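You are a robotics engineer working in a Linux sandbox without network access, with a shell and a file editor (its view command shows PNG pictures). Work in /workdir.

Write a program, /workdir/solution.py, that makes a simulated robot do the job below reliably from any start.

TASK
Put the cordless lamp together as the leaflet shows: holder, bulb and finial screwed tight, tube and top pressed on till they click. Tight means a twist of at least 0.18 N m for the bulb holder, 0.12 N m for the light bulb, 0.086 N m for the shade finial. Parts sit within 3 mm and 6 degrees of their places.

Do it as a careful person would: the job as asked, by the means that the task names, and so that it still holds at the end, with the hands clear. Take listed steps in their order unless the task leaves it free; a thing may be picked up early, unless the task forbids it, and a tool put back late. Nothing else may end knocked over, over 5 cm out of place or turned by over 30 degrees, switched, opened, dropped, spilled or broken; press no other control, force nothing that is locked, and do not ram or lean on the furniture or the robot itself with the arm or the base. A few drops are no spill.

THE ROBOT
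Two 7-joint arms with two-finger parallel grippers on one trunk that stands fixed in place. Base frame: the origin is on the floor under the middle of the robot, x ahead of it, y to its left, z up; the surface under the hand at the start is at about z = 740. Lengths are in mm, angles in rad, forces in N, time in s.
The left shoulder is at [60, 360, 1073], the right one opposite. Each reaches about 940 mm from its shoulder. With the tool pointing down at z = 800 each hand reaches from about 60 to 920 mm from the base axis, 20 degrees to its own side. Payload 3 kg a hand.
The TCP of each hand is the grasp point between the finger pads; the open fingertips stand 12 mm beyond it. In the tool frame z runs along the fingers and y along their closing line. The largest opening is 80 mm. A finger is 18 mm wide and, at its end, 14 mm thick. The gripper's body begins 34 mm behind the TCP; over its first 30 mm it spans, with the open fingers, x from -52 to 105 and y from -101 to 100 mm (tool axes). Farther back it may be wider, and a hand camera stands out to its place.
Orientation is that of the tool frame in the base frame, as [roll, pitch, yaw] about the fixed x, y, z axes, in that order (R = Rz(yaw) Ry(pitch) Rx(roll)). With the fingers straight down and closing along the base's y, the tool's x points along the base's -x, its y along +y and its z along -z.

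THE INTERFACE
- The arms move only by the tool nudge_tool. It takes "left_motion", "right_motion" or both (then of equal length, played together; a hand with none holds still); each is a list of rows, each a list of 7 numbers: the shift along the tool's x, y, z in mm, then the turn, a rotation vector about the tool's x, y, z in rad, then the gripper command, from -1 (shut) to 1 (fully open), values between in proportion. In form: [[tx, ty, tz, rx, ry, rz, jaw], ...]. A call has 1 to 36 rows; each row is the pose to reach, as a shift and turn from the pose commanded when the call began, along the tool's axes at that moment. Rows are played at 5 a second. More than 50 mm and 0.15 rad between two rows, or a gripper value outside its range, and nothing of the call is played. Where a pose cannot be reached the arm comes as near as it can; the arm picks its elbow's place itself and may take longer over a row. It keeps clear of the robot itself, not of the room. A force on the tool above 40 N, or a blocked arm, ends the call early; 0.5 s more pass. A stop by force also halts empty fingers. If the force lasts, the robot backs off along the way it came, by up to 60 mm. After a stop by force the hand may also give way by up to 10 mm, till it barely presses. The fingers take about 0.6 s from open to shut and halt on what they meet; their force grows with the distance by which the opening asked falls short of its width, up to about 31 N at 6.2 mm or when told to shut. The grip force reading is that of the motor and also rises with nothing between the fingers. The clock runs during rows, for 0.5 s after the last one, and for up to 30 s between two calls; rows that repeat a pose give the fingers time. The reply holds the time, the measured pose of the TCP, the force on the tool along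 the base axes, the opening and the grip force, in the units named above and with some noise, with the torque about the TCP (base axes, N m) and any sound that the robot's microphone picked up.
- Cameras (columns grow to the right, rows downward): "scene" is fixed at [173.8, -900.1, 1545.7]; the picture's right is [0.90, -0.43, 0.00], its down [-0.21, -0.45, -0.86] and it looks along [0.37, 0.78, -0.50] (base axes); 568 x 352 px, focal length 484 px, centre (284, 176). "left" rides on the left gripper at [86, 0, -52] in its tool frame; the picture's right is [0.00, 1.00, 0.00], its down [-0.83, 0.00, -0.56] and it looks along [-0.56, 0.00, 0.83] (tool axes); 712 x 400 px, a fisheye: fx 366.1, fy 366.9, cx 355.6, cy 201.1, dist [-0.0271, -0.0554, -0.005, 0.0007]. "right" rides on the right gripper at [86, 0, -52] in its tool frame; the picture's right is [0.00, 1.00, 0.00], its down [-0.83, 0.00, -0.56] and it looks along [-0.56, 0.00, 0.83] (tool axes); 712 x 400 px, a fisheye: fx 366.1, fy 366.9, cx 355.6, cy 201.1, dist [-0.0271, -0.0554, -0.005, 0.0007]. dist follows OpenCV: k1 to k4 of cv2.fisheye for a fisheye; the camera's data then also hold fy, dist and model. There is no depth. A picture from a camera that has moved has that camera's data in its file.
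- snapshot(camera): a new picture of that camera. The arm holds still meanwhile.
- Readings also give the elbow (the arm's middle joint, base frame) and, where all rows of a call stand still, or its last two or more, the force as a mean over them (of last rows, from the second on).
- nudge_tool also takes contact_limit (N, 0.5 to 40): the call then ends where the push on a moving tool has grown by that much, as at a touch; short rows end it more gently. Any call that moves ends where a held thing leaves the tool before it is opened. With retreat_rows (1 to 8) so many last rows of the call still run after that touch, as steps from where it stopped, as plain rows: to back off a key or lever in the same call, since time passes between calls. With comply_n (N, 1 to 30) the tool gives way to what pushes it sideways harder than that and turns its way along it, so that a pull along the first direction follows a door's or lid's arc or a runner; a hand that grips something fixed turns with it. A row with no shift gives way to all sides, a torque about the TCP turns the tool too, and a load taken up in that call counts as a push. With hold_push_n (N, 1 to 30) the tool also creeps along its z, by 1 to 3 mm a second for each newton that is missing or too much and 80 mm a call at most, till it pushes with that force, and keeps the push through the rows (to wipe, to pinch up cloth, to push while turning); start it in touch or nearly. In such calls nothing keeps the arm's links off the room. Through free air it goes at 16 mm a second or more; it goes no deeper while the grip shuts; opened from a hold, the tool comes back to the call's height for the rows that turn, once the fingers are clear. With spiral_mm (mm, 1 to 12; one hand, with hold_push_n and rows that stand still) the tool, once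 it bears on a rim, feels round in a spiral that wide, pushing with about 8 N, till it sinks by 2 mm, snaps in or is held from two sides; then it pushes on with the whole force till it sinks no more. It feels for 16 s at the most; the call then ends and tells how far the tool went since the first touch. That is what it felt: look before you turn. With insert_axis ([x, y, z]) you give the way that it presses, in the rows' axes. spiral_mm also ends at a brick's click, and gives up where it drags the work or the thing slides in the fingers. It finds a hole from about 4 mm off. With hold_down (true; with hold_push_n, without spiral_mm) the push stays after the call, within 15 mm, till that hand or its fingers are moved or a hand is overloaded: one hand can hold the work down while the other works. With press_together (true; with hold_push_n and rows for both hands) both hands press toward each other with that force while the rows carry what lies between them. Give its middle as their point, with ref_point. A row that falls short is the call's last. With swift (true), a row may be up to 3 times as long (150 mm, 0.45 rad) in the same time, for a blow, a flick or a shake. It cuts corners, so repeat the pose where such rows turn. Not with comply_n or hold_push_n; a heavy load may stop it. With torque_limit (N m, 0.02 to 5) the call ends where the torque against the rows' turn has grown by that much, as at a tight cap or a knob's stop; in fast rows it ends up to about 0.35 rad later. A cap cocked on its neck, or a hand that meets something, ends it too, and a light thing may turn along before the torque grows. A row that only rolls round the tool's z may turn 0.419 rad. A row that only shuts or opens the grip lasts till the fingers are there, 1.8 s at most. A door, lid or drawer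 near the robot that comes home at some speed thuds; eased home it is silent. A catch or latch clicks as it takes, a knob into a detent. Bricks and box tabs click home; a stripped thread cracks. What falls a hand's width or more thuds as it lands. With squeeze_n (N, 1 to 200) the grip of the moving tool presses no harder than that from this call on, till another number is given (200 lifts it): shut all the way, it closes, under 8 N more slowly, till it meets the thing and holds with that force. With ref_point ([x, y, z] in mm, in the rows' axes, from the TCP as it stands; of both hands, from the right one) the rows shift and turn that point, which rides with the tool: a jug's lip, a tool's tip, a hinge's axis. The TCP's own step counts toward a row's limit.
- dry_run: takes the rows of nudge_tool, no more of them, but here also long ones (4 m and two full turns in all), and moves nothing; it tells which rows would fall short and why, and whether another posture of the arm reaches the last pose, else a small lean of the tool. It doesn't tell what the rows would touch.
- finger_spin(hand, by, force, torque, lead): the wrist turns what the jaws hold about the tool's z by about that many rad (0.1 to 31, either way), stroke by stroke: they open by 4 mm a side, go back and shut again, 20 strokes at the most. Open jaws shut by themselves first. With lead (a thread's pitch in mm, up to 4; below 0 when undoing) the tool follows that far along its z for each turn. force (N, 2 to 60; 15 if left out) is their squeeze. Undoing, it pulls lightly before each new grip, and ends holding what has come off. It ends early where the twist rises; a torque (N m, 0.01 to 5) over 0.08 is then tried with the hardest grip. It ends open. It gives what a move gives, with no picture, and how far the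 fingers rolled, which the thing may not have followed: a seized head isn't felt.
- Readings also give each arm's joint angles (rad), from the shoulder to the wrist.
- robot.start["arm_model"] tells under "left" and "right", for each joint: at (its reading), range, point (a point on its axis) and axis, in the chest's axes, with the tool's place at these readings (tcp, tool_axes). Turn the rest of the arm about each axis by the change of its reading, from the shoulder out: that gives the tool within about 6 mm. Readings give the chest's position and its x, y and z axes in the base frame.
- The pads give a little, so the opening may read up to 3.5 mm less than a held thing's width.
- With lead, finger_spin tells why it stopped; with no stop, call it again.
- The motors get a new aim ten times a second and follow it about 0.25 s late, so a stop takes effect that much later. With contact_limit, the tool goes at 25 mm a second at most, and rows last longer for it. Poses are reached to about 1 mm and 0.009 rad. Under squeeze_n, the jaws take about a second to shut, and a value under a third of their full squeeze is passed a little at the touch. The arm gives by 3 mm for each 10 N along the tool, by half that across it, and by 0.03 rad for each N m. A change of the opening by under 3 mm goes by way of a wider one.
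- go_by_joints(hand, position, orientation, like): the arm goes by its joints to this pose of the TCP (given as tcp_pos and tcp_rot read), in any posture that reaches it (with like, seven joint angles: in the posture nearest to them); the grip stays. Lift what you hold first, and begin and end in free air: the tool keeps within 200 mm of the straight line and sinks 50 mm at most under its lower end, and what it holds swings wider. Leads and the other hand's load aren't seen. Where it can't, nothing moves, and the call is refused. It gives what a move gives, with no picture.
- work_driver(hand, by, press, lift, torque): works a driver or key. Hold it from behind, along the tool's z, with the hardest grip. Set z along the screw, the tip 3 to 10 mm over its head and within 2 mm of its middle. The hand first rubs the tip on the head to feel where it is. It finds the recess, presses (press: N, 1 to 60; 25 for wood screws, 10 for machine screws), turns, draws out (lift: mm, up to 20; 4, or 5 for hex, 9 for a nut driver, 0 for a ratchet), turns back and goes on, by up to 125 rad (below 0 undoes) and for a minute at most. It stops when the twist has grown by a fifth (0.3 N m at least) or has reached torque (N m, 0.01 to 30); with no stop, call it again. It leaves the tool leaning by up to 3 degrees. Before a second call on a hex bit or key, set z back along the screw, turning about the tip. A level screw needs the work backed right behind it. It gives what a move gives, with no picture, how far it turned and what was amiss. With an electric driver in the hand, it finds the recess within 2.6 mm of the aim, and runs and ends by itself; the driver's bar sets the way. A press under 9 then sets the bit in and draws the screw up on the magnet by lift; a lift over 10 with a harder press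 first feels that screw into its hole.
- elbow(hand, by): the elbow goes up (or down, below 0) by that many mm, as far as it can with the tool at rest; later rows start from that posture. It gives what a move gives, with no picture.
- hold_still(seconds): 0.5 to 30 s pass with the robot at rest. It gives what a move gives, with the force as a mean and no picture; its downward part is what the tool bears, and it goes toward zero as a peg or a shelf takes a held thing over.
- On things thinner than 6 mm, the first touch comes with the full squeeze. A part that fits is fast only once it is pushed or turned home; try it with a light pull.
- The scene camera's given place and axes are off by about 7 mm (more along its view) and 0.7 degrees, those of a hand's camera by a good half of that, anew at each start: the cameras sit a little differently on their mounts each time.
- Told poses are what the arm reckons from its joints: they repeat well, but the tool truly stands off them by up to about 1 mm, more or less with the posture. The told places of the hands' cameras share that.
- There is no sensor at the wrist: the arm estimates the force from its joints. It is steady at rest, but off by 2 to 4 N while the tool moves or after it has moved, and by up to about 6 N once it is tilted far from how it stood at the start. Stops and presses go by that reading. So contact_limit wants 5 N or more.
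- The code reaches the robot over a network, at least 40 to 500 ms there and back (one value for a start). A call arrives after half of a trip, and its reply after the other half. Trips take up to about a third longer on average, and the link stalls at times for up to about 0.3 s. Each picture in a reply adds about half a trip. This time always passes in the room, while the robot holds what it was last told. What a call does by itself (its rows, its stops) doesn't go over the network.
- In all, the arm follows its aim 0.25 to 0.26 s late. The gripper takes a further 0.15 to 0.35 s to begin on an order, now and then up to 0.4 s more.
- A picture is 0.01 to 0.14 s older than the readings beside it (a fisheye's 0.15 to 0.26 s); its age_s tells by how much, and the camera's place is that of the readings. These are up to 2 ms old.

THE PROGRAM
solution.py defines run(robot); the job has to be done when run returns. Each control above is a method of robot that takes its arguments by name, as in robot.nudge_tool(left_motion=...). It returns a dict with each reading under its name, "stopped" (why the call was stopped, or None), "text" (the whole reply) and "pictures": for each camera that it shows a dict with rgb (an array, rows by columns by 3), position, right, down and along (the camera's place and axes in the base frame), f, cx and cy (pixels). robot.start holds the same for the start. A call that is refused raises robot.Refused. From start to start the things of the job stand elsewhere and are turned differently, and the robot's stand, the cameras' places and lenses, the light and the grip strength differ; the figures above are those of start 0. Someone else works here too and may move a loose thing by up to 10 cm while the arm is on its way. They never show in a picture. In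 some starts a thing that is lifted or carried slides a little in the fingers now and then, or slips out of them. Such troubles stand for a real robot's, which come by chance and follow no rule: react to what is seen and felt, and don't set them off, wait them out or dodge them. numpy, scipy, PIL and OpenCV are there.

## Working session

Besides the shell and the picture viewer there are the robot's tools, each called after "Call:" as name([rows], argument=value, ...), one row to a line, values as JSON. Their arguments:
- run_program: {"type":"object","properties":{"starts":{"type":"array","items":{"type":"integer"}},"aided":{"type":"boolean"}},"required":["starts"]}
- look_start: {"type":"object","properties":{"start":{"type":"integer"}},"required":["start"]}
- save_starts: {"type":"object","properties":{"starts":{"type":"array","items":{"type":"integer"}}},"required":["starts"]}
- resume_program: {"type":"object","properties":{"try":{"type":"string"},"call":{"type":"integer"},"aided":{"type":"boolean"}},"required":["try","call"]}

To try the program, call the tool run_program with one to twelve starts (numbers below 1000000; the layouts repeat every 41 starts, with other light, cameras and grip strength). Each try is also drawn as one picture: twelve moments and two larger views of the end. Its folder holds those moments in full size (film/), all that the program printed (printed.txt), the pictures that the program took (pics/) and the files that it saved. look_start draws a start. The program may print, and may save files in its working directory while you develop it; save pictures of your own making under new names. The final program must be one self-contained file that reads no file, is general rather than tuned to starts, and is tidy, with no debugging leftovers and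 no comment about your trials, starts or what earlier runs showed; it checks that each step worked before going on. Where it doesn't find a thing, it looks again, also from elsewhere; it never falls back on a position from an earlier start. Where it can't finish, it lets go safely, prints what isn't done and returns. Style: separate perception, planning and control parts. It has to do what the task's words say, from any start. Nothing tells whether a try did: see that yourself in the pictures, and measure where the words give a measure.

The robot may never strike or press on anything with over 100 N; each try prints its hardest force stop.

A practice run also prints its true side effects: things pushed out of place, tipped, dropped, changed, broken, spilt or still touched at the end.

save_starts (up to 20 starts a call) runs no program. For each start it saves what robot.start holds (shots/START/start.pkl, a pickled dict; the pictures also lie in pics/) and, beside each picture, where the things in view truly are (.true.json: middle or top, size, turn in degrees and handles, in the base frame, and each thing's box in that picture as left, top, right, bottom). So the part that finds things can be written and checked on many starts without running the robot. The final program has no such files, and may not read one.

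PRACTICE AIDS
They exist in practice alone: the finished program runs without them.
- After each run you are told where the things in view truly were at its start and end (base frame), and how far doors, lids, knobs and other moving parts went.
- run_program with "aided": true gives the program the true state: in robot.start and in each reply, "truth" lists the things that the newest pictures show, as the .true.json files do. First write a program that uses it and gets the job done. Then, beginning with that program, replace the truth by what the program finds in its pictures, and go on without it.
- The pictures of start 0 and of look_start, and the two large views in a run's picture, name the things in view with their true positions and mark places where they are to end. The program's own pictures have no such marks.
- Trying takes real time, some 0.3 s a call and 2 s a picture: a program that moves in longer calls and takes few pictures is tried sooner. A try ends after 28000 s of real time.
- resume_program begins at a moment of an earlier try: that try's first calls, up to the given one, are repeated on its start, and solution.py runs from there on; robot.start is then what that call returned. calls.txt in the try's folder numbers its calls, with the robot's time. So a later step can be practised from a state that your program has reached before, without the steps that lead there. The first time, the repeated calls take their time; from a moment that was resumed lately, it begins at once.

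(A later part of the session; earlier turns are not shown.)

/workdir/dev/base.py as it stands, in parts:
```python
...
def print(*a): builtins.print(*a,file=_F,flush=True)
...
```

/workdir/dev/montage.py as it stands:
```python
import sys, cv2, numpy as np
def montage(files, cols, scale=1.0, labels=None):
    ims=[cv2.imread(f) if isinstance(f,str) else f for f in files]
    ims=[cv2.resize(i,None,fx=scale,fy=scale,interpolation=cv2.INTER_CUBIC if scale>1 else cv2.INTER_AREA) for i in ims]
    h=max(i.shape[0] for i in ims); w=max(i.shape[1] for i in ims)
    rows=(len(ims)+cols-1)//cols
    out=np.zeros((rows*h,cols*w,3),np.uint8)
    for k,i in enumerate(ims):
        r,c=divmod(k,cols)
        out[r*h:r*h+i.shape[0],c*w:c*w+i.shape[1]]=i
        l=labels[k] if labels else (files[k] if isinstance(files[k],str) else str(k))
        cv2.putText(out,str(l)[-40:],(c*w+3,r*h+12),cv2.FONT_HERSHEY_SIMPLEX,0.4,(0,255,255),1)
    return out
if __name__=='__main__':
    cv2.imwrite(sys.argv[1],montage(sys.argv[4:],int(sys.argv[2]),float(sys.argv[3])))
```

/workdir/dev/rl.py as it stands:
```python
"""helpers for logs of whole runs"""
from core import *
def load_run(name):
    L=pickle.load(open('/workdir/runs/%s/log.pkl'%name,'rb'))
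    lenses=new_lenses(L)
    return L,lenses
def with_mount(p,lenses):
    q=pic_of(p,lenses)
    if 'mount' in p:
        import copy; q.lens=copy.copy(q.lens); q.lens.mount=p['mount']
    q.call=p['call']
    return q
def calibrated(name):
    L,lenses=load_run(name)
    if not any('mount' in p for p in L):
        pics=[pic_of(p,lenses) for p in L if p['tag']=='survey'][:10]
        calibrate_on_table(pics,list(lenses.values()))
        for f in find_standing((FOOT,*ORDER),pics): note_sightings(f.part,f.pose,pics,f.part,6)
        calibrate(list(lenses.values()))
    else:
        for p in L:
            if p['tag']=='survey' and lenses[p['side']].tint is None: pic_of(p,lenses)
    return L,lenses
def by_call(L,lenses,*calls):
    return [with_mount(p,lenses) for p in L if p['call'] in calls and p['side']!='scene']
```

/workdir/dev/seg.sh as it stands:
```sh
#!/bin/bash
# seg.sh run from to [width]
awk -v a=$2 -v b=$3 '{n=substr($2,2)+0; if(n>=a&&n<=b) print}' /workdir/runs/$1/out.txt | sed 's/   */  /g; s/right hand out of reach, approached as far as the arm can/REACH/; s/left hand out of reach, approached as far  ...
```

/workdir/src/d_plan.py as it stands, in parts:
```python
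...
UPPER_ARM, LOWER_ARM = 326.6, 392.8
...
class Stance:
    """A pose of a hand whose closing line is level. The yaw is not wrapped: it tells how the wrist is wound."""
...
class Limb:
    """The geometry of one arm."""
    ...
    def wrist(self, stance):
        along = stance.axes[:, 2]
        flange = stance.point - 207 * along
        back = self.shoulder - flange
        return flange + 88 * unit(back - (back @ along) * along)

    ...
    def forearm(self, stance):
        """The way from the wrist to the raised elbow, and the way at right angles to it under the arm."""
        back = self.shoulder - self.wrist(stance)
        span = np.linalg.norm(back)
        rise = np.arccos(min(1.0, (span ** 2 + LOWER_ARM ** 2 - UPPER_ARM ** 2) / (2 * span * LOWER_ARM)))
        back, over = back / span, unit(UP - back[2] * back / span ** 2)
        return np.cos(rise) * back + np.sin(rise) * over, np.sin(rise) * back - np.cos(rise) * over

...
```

```bash
cd /workdir && echo 5; dev/seg.sh 015_start5 331 342 200; echo 7; grep -n "would fall" runs/015_start7/out.txt | head -5 | cut -c1-250; grep "carry_out" runs/015_start7/out.txt | sed -n 7,9p | cut -c1-200;  tail -22 runs/015_start7/out.txt | cut -c1-250; echo 2; dev/seg.sh 015_start2 262 274 220
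```

```text
5
 795.1 #331  . l 9 {'contact_limit': 8.0} [ 480.1 -179.2  754.9] F [-1.9, 0.6, -0.6] w 74.6 0.0  
 797.5 #332  . l 1  [ 480.3 -179.5  755.1] F [-1.3, 0.6, 0.2] w 50.2 37.3  
 797.5 #333  = depth_in_hand studded top [ 0.4 -0.  15.1] [ 0.  0. -1.] -> -0.28 TRUTH [481.0, -180.0] z[740.0, 784.0] tilt0
 797.5 #333  = take  -> -0.28 
 797.5 #333  > mount left -0.37 -0.28
 797.5 #333  = find_lamp 8 [2] [727.9 100.1] -> [727.9 100.1] TRUTH [728.0, 100.0] z[740.0, 892.0] tilt0
 800.7 #334  . l 17  [ 486.4 -170.3  993.8] F [2.1, 4.2, 0.3] w 50.2 38.5 STOP: 7 (right hand):  passed its limit  
 800.7 #334  ! mount Setback the left arm did not get through
 800.7 #334  > put_aside left
 800.7 #335  .dry every row is in reach
 800.7 #335  > set_down left [ 480. -180.] -0.91 0.00
 803.9 #336  . l 8  [ 473.4 -183.5  782.3] F [-1.9, 0.9, -0.2] w 50.2 38.0  
 803.9 #336  ! set_down Setback the left arm did not get through
 803.9 #337  .dry every row is in reach
 803.9 #337  > set_down left [520. 280.] -0.17 0.00
 806.6 #338  . l 21  [ 477.2 -179.8  976. ] F [2.1, 1.8, 1.0] w 50.2 37.6 STOP: 7 (right hand):  passed its limit  
 806.6 #338  ! set_down Setback the left arm did not get through
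 806.6 #339  .dry every row is in reach
 806.6 #339  > set_down left [600. 320.] -0.07 0.00
 808.5 #340  . l 19  [ 476.3 -175.6  993.3] F [-0.3, 1.4, -0.6] w 50.2 37.8 STOP: 3 (right hand):  passed its limit  
 808.5 #340  ! set_down Setback the left arm did not get through
 808.5 #341  .dry every row is in reach
 808.5 #341  > set_down left [500. 360.] 0.00 0.00
 813.9 #342  . l 19  [499.  360.1 795.5] F [-0.6, 0.4, -0.7] w 50.2 37.4  
7
 347.8 #181    > carry_out plan(bulb holder left c4.0 <[497.5 343.4 767.1] y-17 t8> -> [500. 340.] y-33 t8)
 377.3 #197    > carry_out plan(bulb holder left c3.9 <[500.  340.  767.1] y-18 t8> -> [500. 340.] y-33 t8)
 405.0 #213    > carry_out plan(bulb holder left c3.9 <[500.  340.  767.1] y-18 t8> -> [500. 340.] y-33 t8)
 725.9 #402        . l 3  [500.8 338.1 800.9] F [-0.5, 0.2, 0.4] w 51.4 0.2  ['hardest press of base, trunk or arm so far: 52 N']
 725.9 #402        > sighted left bulb holder <[500.1 337.9 740. ] lean 0 head 0> 5
 725.9 #403        = sighted  -> <[500.4 337.8 740. ] lean 0 head 0> TRUTH [500.0, 337.0] z[740.0, 772.0] tilt0
 727.8 #404        . l 2  [499.6 337.8 791.2] F [-0.3, -0.5, 0.6] w 51.4 0.0  ['hardest press of base, trunk or arm so far: 52 N']
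 729.0 #405        . l 2  [500.8 337.6 791.2] F [-0.3, 0.9, 0.1] w 51.4 0.1  ['hardest press of base, trunk or arm so far: 52 N']
 730.9 #406        . l 4 {'contact_limit': 8.0} [500.1 337.6 767.4] F [-0.7, -1.1, 0.7] w 51.4 0.0  ['hardest press of base, trunk or arm so far: 52 N']
 732.5 #407        . l 1  [500.1 338.  767.3] F [-0.6, 0.0, 0.3] w 26.6 32.0  ['hardest press of base, trunk or arm so far: 52 N']
 732.5 #408        = depth_in_hand bulb holder [-4.2 -0.  27. ] [ 0.1  0.  -1. ] -> 0.02 TRUTH [500.0, 337.0] z[740.0, 772.0] tilt0
 732.5 #408      = take  -> 0.02 
 732.5 #408      > set_down left [500. 340.] -0.57 0.14
 736.3 #409        . l 11  [499.8 339.9 807.7] F [0.3, -0.2, 0.9] w 26.6 31.7  ['hardest press of base, trunk or arm so far: 52 N']
 738.6 #410        . l 7 {'contact_limit': 8.0} [500.  339.9 777.5] F [-1.3, 0.4, 1.2] w 26.6 31.5  ['hardest press of base, trunk or arm so far: 52 N']
 742.1 #411        . l 13 {'contact_limit': 5.0} [499.5 339.4 767.1] F [-0.2, 0.2, 1.1] w 26.6 32.1 STOP:stopped in row 13 (left hand): the force on the tool changed by as muc ['hardest press of base, trunk or arm so far: 52 N']
 743.8 #412        . l 3 {'contact_limit': 5.0} [500.2 340.  767.3] F [-0.2, -0.4, -0.2] w 26.6 31.8 STOP:stopped in row 3 (left hand): the force on the tool changed by as much ['the left forearm leant on something, up to 12 N', 'hardest press of bas
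 745.4 #413        . l 1  [500.2 339.9 767.4] F [-0.1, -0.6, 0.3] w 50.6 0.1  ['the left forearm leant on something, up to 10 N', 'hardest press of base, trunk or arm so far: 52 N']
 747.8 #414        . l 8  [499.6 340.8 928.2] F [-0.9, -0.5, -0.6] w 50.6 0.1  ['the left forearm leant on something, up to 15 N', 'hardest press of base, trunk or arm so far: 52 N']
 749.4 #415        . l 1  [499.8 340.5 928.4] F [0.2, -0.2, -1.6] w 79.5 0.0  ['hardest press of base, trunk or arm so far: 52 N']
 749.4 #415  = install  -> False TRUTH [500.0, 339.0] z[740.0, 772.0] tilt0
 749.4 #415  > let_go 
 750.5 #416    . l 1  [499.8 340.5 928.4] F [-0.2, -0.1, -1.5] w 79.5 0.1  ['hardest press of base, trunk or arm so far: 52 N']
 753.0 #417    . l 8  [459.7 336.1 980.5] F [-0.4, -0.8, 0.7] w 79.5 0.1 STOP:stopped in row 5 (left hand): the arm was blocked (forearm on somethin ['the left forearm leant on something, up to 64 N', 'hardest press of base, trunk or arm so far: 52 N
 754.1 #418    . r 1  [ 400.2 -330.8 1059.9] F [-1.5, -1.5, -1.3] w 79.7 0.0  ['hardest press of base, trunk or arm so far: 52 N']
2
 632.1 #262  = sighted  -> <[834.3  11.6 740. ] lean 0 head 0> TRUTH [835.0, 14.0] z[740.0, 784.0] tilt0
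 633.8 #263  . r 2  [835.2  9.2 805.6] F [8.7, -2.2, 2.8] w 74.9 0.0  
 635.1 #264  . r 2  [835.9  10.  805.3] F [8.4, -2.4, 2.4] w 74.9 0.0  
 636.3 #265  . r 2  [835.1  10.5 805.5] F [8.5, -2.2, 4.6] w 74.9 0.0  
 637.6 #266  . r 8 {'contact_limit': 8.0} [835.6  9.5 804. ] F [4.0, -2.1, 0.9] w 74.9 0.0 STOP: 2 (right hand):  changed by as muc 
 639.0 #267  . r 8 {'contact_limit': 8.0} [835.9  9.6 801.2] F [3.4, -1.4, -0.3] w 74.9 0.0 STOP: 3 (right hand):  changed by as muc 
 640.5 #268  . r 8 {'contact_limit': 8.0} [835.6  10.4 798.6] F [1.3, -0.4, 0.7] w 74.9 0.0 STOP: 3 (right hand):  changed by as muc 
 642.0 #269  . r 7 {'contact_limit': 8.0} [836.8  10.6 796.4] F [3.2, -2.7, 0.6] w 74.9 0.0 STOP: 3 (right hand):  changed by as muc 
 643.3 #270  . r 7 {'contact_limit': 8.0} [836.8  10.4 796.8] F [2.6, -3.3, 1.8] w 74.9 0.0 STOP: 2 (right hand):  changed by as muc 
 646.1 #271  . r 10  [ 832.4  15.5 1007.6] F [1.7, -0.5, -0.7] w 74.9 0.2  ['heard: pop']
 647.6 #272  . r 1  [ 832.3  15.8 1007.6] F [0.6, -0.2, -0.8] w 80.1 0.0  
 647.6 #272  > search studded top [834.3  11.6]
 652.6 #273  . r 21  [ 472.  -272.4 1051.7] F [0.6, -0.7, -1.2] w 80.1 0.1  
 654.6 #274  . r 6  [ 399.6 -330.9 1060.6] F [-0.9, -0.7, -0.8] w 80.1 0.1  
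```

```bash
cd /workdir && cat > dev/t18.py <<'EOF'
from rl import *
limbs={'left':Limb('left',np.array([60,360,1073.])),'right':Limb('right',np.array([60,-360,1073.]))}
for name,h in (('015_start7','left'),('015_start3','left'),('015_start3','right')):
    L,le=load_run(name); print(name,h)
    for p in [p for p in L[3:] if p['side']==h][:60:2]:
        s=p['state']; A=Rotation.from_euler('xyz',s[h+'_tcp_rot']).as_matrix()
        st=Stance(np.array(s[h+'_tcp_pos']),np.arctan2(-A[0,1],A[1,1]),np.arctan2(A[2,0],-A[2,2]))
        l=limbs[h]
        print(p['call'],p['tag'][:12],st.point.round(),'%.0f'%np.degrees(st.yaw),np.array(s[h+'_joint angles'])[:5],np.array(s[h+'_elbow']).round(),(s[h+'_elbow']-l.wrist(st)-LOWER_ARM*l.forearm(st)[0]).round())
EOF
python3 dev/t18.py | sed 's/  */ /g' | awk 'NR<24 || (NR>31)'; grep -h -A1 " elbow " runs/015_start*/out.txt | cut -c1-200 | head -12; grep -c "leant" runs/015*/out.txt
```

```text
015_start7 left
3 survey [ 400. 300. 1060.] -0 [ 0.12 -0.57 0.04 2.64 0.04] [ -42. 369. 1383.] [-1. -8. -0.]
7 survey [ 639. 330. 1060.] -65 [-0.2 0.11 0.26 1.96 -0.04] [ 177. 362. 1378.] [ 1. 8. -0.]
11 survey [ 520. 150. 1060.] 0 [ 0.04 -0.12 0.38 2.23 0.05] [ 96. 328. 1396.] [ -6. -13. -0.]
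28 inspect_lamp [624. 32. 936.] -30 [ 0.37 0.46 0.18 1.79 -0.1 ] [ 254. 270. 1320.] [10. 17. -0.]
32 take sighted [740. 398. 854.] 3 [-0.02 0.67 -0.04 1.67 0.04] [ 321. 368. 1269.] [ 1. -6. -0.]
39 take [741. 398. 754.] 3 [-0.02 0.87 -0.04 1.62 0.04] [ 354. 370. 1215.] [ 1. -6. -0.]
51 inspect_lamp [670. 64. 937.] -82 [ 0.18 0.55 0.32 1.67 -0.2 ] [ 284. 293. 1301.] [16. 34. -3.]
88 inspect_lamp [669. 64. 936.] -82 [ 0.5 0.53 -0.06 1.67 0.04] [ 265. 253. 1304.] [-3. -6. 0.]
92 take sighted [786. 150. 851.] -1 [ 0.47 0.94 -0.28 1.23 0.26] [ 340. 244. 1195.] [ -9. -32. -4.]
99 take [786. 150. 754.] -1 [ 0.44 1.12 -0.24 1.15 0.28] [ 358. 242. 1137.] [ -9. -29. -4.]
109 inspect_lamp [670. 64. 936.] -82 [ 0.5 0.53 -0.05 1.68 0.03] [ 265. 254. 1304.] [-3. -5. 0.]
114 take sighted [610. 238. 874.] -12 [ 0.57 0.36 -0.35 2.17 0.2 ] [ 230. 284. 1341.] [ -8. -36. -3.]
122 take [609. 237. 757.] -13 [ 0.47 0.63 -0.22 2.12 0.32] [ 292. 263. 1282.] [-11. -43. -3.]
134 inspect_lamp [670. 64. 937.] -82 [ 0.53 0.53 -0.09 1.67 0.05] [ 263. 250. 1304.] [-5. -9. 0.]
160 take sighted [505. -66. 854.] -59 [0.76 0.5 0.01 1.97 0. ] [ 223. 206. 1310.] [ 1. 1. -0.]
166 take [506. -66. 754.] -59 [ 0.79 0.72 -0.02 1.92 0.02] [ 252. 170. 1257.] [-3. -4. 0.]
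178 inspect_lamp [669. 64. 937.] -82 [ 0.44 0.53 0.01 1.67 -0.01] [ 268. 260. 1304.] [ 0. 1. -0.]
183 take sighted [498. 344. 872.] -17 [ 0.45 0.11 -0.4 2.51 0.01] [ 174. 340. 1379.] [ 0. -14. -0.]
189 take [497. 343. 767.] -17 [ 0.42 0.42 -0.32 2.48 0.25] [ 254. 302. 1330.] [ -3. -47. -3.]
201 take sighted [500. 340. 801.] -18 [ 0.5 0.33 -0.41 2.49 0.22] [ 229. 305. 1347.] [ -3. -45. -3.]
215 take sighted [500. 340. 871.] -18 [ 0.54 0.12 -0.47 2.5 0.03] [ 175. 335. 1378.] [ -2. -18. -0.]
222 take [500. 340. 767.] -17 [ 0.47 0.43 -0.36 2.46 0.3 ] [ 254. 294. 1327.] [ -4. -54. -5.]
015_start3 left
3 survey [ 400. 300. 1060.] 0 [ 0.1 -0.58 0.06 2.64 0.05] [ -43. 366. 1383.] [ -2. -11. -0.]
7 survey [ 640. 330. 1060.] -65 [-0.22 0.11 0.28 1.96 -0.03] [ 176. 363. 1378.] [ 1. 9. -0.]
11 survey [ 520. 150. 1060.] -0 [ 0.02 -0.12 0.39 2.23 0.05] [ 96. 327. 1396.] [ -6. -14. -0.]
30 inspect_lamp [624. 32. 937.] -30 [ 0.35 0.46 0.19 1.79 -0.11] [ 255. 271. 1319.] [11. 18. -1.]
34 take sighted [464. 277. 854.] -42 [ 0.19 0.09 0.02 2.61 -0.13] [ 168. 337. 1380.] [ 1. 3. -0.]
40 take [465. 277. 755.] -42 [ 0.21 0.4 -0.02 2.55 -0.21] [ 254. 319. 1332.] [ 1. 5. -0.]
51 inspect_lamp [670. 64. 937.] -82 [ 0.2 0.55 0.29 1.67 -0.18] [ 283. 290. 1301.] [16. 31. -3.]
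56 take sighted [636. 322. 897.] -4 [ 0.12 0.33 -0.05 2.12 0.02] [ 239. 343. 1345.] [-1. -5. -0.]
62 take [636. 320. 765.] -4 [ 0.12 0.62 -0.04 2.08 0.07] [ 309. 334. 1283.] [-1. -9. 0.]
75 inspect_lamp [669. 63. 938.] -82 [ 0.22 0.55 0.28 1.67 -0.18] [ 282. 288. 1302.] [14. 29. -2.]
80 take sighted [779. 179. 851.] -14 [ 0.21 0.87 0.05 1.33 -0.04] [ 347. 294. 1215.] [ 2. 6. -0.]
86 take [778. 178. 754.] -14 [ 0.22 1.04 0.04 1.27 -0.05] [ 367. 289. 1160.] [ 2. 6. -1.]
98 inspect_lamp [669. 64. 936.] -82 [ 0.2 0.55 0.3 1.67 -0.19] [ 283. 291. 1301.] [15. 32. -3.]
103 take sighted [739. 302. 874.] -5 [ 0.11 0.64 -0.03 1.67 0.03] [ 313. 334. 1278.] [-1. -4. 0.]
111 take [739. 300. 757.] -5 [ 0.11 0.86 -0.02 1.62 0.04] [ 352. 330. 1216.] [-0. -4. -0.]
121 inspect_lamp [669. 63. 937.] -82 [ 0.22 0.55 0.28 1.68 -0.18] [ 281. 288. 1302.] [14. 29. -2.]
126 take sighted [651. 198. 854.] -16 [ 0.23 0.5 0.04 1.98 -0.03] [ 276. 306. 1312.] [1. 5. 0.]
132 take [651. 196. 754.] -15 [ 0.24 0.71 0.03 1.93 -0.04] [ 321. 294. 1258.] [ 2. 6. -0.]
143 inspect_lamp [669. 64. 937.] -82 [ 0.21 0.55 0.29 1.66 -0.18] [ 283. 289. 1301.] [15. 30. -3.]
211 inspect_lamp [ 670. 64. 1007.] -82 [ 0.54 0.45 -0.1 1.61 0.05] [ 247. 259. 1321.] [-4. -8. -0.]
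215 take sighted [481. 59. 929.] -36 [ 0.84 0.12 -0.22 2.32 0.04] [ 152. 284. 1377.] [-5. -6. 0.]
221 take [480. 58. 815.] -36 [ 0.84 0.39 -0.2 2.33 0.17] [ 201. 226. 1335.] [-16. -21. -1.]
235 inspect_lamp [ 670. 64. 1016.] -82 [ 0.57 0.45 -0.14 1.6 0.07] [ 243. 256. 1323.] [ -6. -13. -1.]
015_start3 right
14 survey [ 400. -299. 1060.] 0 [ 0.15 -0.57 0.02 2.64 0.02] [ -41. -374. 1383.] [-1. 3. -1.]
18 survey [ 640. -30. 1060.] -65 [ 0.61 0.38 -0.11 1.58 0.04] [ 224. -257. 1336.] [-3. 7. -1.]
22 survey [ 520. -30. 1060.] 0 [ 0.56 0.07 0.07 2.02 -0.01] [ 145. -301. 1383.] [ 2. -1. 0.]
151 inspect_lamp [623. -32. 937.] 30 [ 0.4 0.46 0.14 1.8 -0.08] [ 251. -266. 1321.] [ 8. -13. -0.]
155 take sighted [548. 8. 870.] 142 [ 0.23 0.5 0.43 1.98 -0.31] [ 264. -277. 1314.] [ 33. -46. -6.]
163 take [546. 7. 766.] 142 [ 0.3 0.72 0.34 1.94 -0.43] [ 306. -255. 1260.] [ 37. -53. -8.]
177 inspect_lamp [620. 24. 958.] -22 [ 0.56 0.51 0.05 1.65 -0.02] [ 249. -237. 1309.] [ 3. -5. 0.]
182 take sighted [ 583. -241. 901.] -2 [ 0.16 0.22 0.07 2.27 -0.03] [ 207. -331. 1363.] [ 1. -4. 0.]
189 take [ 584. -242. 782.] -2 [ 0.17 0.5 0.04 2.24 -0.06] [ 280. -318. 1310.] [ 1. -7. -0.]
205 inspect_lamp [ 621. 24. 1007.] -21 [ 0.52 0.46 0.09 1.6 -0.04] [ 241. -247. 1320.] [ 5. -7. -0.]
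243 inspect_lamp [ 618. 25. 1016.] -21 [ 0.22 0.49 0.47 1.59 -0.24] [ 260. -278. 1318.] [ 27. -37. -5.]
247 take sighted [ 441. -355. 884.] 1 [-0.57 -0.13 0.62 2.78 0.17] [ 106. -333. 1395.] [-1. 26. -1.]
253 take [ 442. -355. 755.] 1 [-0.36 0.38 0.21 2.67 -0.72] [ 247. -412. 1336.] [ -1. -55. -4.]
268 inspect_lamp [ 619. 24. 1054.] -22 [ 0.04 0.52 0.71 1.53 -0.34] [ 268. -298. 1317.] [ 40. -53. -11.]
274 take sighted [ 750. -327. 948.] 3 [-0.12 0.56 0.2 1.6 -0.13] [ 298. -372. 1297.] [ 2. -23. -1.]
281 take [ 750. -328. 850.] 3 [-0.1 0.71 0.17 1.62 -0.15] [ 328. -373. 1259.] [ 1. -26. -2.]
293 inspect_lamp [ 619. 23. 1053.] -21 [ 0.41 0.42 0.24 1.54 -0.1 ] [ 239. -262. 1328.] [ 12. -17. -1.]
298 take sighted [ 721. -181. 868.] -30 [ 0.17 0.66 0.11 1.66 -0.09] [ 313. -307. 1273.] [ 4. -14. -0.]
304 take [ 722. -182. 758.] -30 [ 0.19 0.87 0.08 1.6 -0.1 ] [ 348. -298. 1214.] [ 4. -14. -0.]
321 inspect_lamp [ 620. 23. 1073.] -21 [ 0.51 0.41 0.11 1.51 -0.05] [ 230. -254. 1331.] [ 5. -7. -0.]
 616.4 #285    . r elbow {'by': 27.803328116651983} [ 397.8 -330.  1058.6] F [0.9, 1.6, 1.9] w 79.9 0.0  
 616.4 #286    .dry every row is in reach
--
 635.3 #256    . r elbow {'by': 12.012345939383067} [ 672.7  -13.7 1015.9] F [0.5, 0.3, -1.2] w 79.4 0.0  
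 635.3 #257    .dry every row is in reach
--
 613.3 #271    . r elbow {'by': 27.364256233705873} [ 670.1  -62.6 1053.4] F [0.1, -0.7, 0.5] w 80.1 0.0  
 613.3 #272    .dry every row is in reach
--
 689.1 #317    . r elbow {'by': 12.156053443279916} [ 663.5 -112.4 1053.8] F [0.9, 1.9, 0.2] w 80.0 0.1  
 689.1 #318    .dry every row is in reach
--
runs/015_start0/out.txt:0
runs/015_start1/out.txt:0
runs/015_start10/out.txt:0
runs/015_start11/out.txt:0
runs/015_start2/out.txt:0
runs/015_start3/out.txt:2
runs/015_start4/out.txt:0
runs/015_start5/out.txt:0
runs/015_start6/out.txt:0
runs/015_start7/out.txt:11
runs/015_start8/out.txt:0
runs/015_start9/out.txt:2
```

```bash
cd /workdir && grep -n "leant" runs/015_start7/out.txt runs/015_start9/out.txt | cut -c1-250; ls runs/015_start7/film | head -20; python3 dev/montage.py /tmp/a.png 2 1.3 $(ls runs/015_start7/film/*.png | tail -4) 
```

```text
runs/015_start7/out.txt:189: 270.9 #137    . l 13  [ 403.7  324.  1056.1] F [-0.4, 1.2, 0.5] w 80.0 0.0 STOP:stopped in row 13 (left hand): the arm was blocked; the commanded pose ['the left forearm leant on something, up to 49 N', 'hardest press of 
runs/015_start7/out.txt:570: 708.3 #392        . l 7 {'contact_limit': 8.0} [499.6 339.8 777.2] F [-0.1, 0.0, -0.2] w 27.4 31.7  ['the left forearm leant on something, up to 8 N', 'hardest press of base, trunk or arm so far: 42 N']
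runs/015_start7/out.txt:571: 711.7 #393        . l 13 {'contact_limit': 5.0} [501.7 339.4 771.9] F [-0.8, -0.4, -0.8] w 27.4 32.1 STOP:stopped in row 9 (left hand): the arm was blocked (forearm on somethin ['the left forearm leant on something, up to
runs/015_start7/out.txt:572: 714.1 #394        . l 8 {'contact_limit': 5.0} [500.7 338.5 767. ] F [0.0, 0.5, 1.2] w 27.4 32.0  ['the left forearm leant on something, up to 28 N', 'hardest press of base, trunk or arm so far: 52 N']
runs/015_start7/out.txt:573: 715.4 #395        . l 2 {'contact_limit': 5.0} [500.6 338.4 767. ] F [-0.9, 0.2, 2.9] w 27.4 31.9  ['the left forearm leant on something, up to 39 N', 'hardest press of base, trunk or arm so far: 52 N']
runs/015_start7/out.txt:574: 716.5 #396        . l 1  [500.8 337.3 767.6] F [-0.6, -0.3, 0.3] w 51.4 0.1 STOP:stopped in row 1 (left hand): the arm was blocked (forearm on somethin ['the left forearm leant on something, up to 43 N', 'hardest press of
runs/015_start7/out.txt:575: 718.4 #397        . l 8  [499.6 336.3 768. ] F [-0.5, -0.4, -0.7] w 51.4 0.0 STOP:stopped in row 2 (left hand): the arm was blocked (forearm on somethin ['the left forearm leant on something, up to 44 N', 'hardest press o
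runs/015_start7/out.txt:600: 743.8 #412        . l 3 {'contact_limit': 5.0} [500.2 340.  767.3] F [-0.2, -0.4, -0.2] w 26.6 31.8 STOP:stopped in row 3 (left hand): the force on the tool changed by as much ['the left forearm leant on something, up to 
runs/015_start7/out.txt:601: 745.4 #413        . l 1  [500.2 339.9 767.4] F [-0.1, -0.6, 0.3] w 50.6 0.1  ['the left forearm leant on something, up to 10 N', 'hardest press of base, trunk or arm so far: 52 N']
runs/015_start7/out.txt:602: 747.8 #414        . l 8  [499.6 340.8 928.2] F [-0.9, -0.5, -0.6] w 50.6 0.1  ['the left forearm leant on something, up to 15 N', 'hardest press of base, trunk or arm so far: 52 N']
runs/015_start7/out.txt:607: 753.0 #417    . l 8  [459.7 336.1 980.5] F [-0.4, -0.8, 0.7] w 79.5 0.1 STOP:stopped in row 5 (left hand): the arm was blocked (forearm on somethin ['the left forearm leant on something, up to 64 N', 'hardest press of bas
runs/015_start9/out.txt:321: 499.8 #223    . l 14  [ 408.5  314.3 1053.8] F [0.2, -1.7, -0.4] w 79.9 0.2 STOP:stopped in row 13 (left hand): the arm was blocked; the commanded pose ['the left forearm leant on something, up to 43 N']
runs/015_start9/out.txt:324: 502.6 #224    . l 4  [ 406.1  317.6 1054. ] F [-0.7, 0.1, 1.2] w 79.9 0.1 STOP:stopped in row 3 (left hand): the arm was blocked (forearm on somethin ['the left forearm leant on something, up to 29 N']
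00_0s.png
01_26s.png
02_60s.png
03_102s.png
04_133s.png
05_172s.png
06_219s.png
07_286s.png
08_355s.png
09_493s.png
10_611s.png
11_754s.png
```

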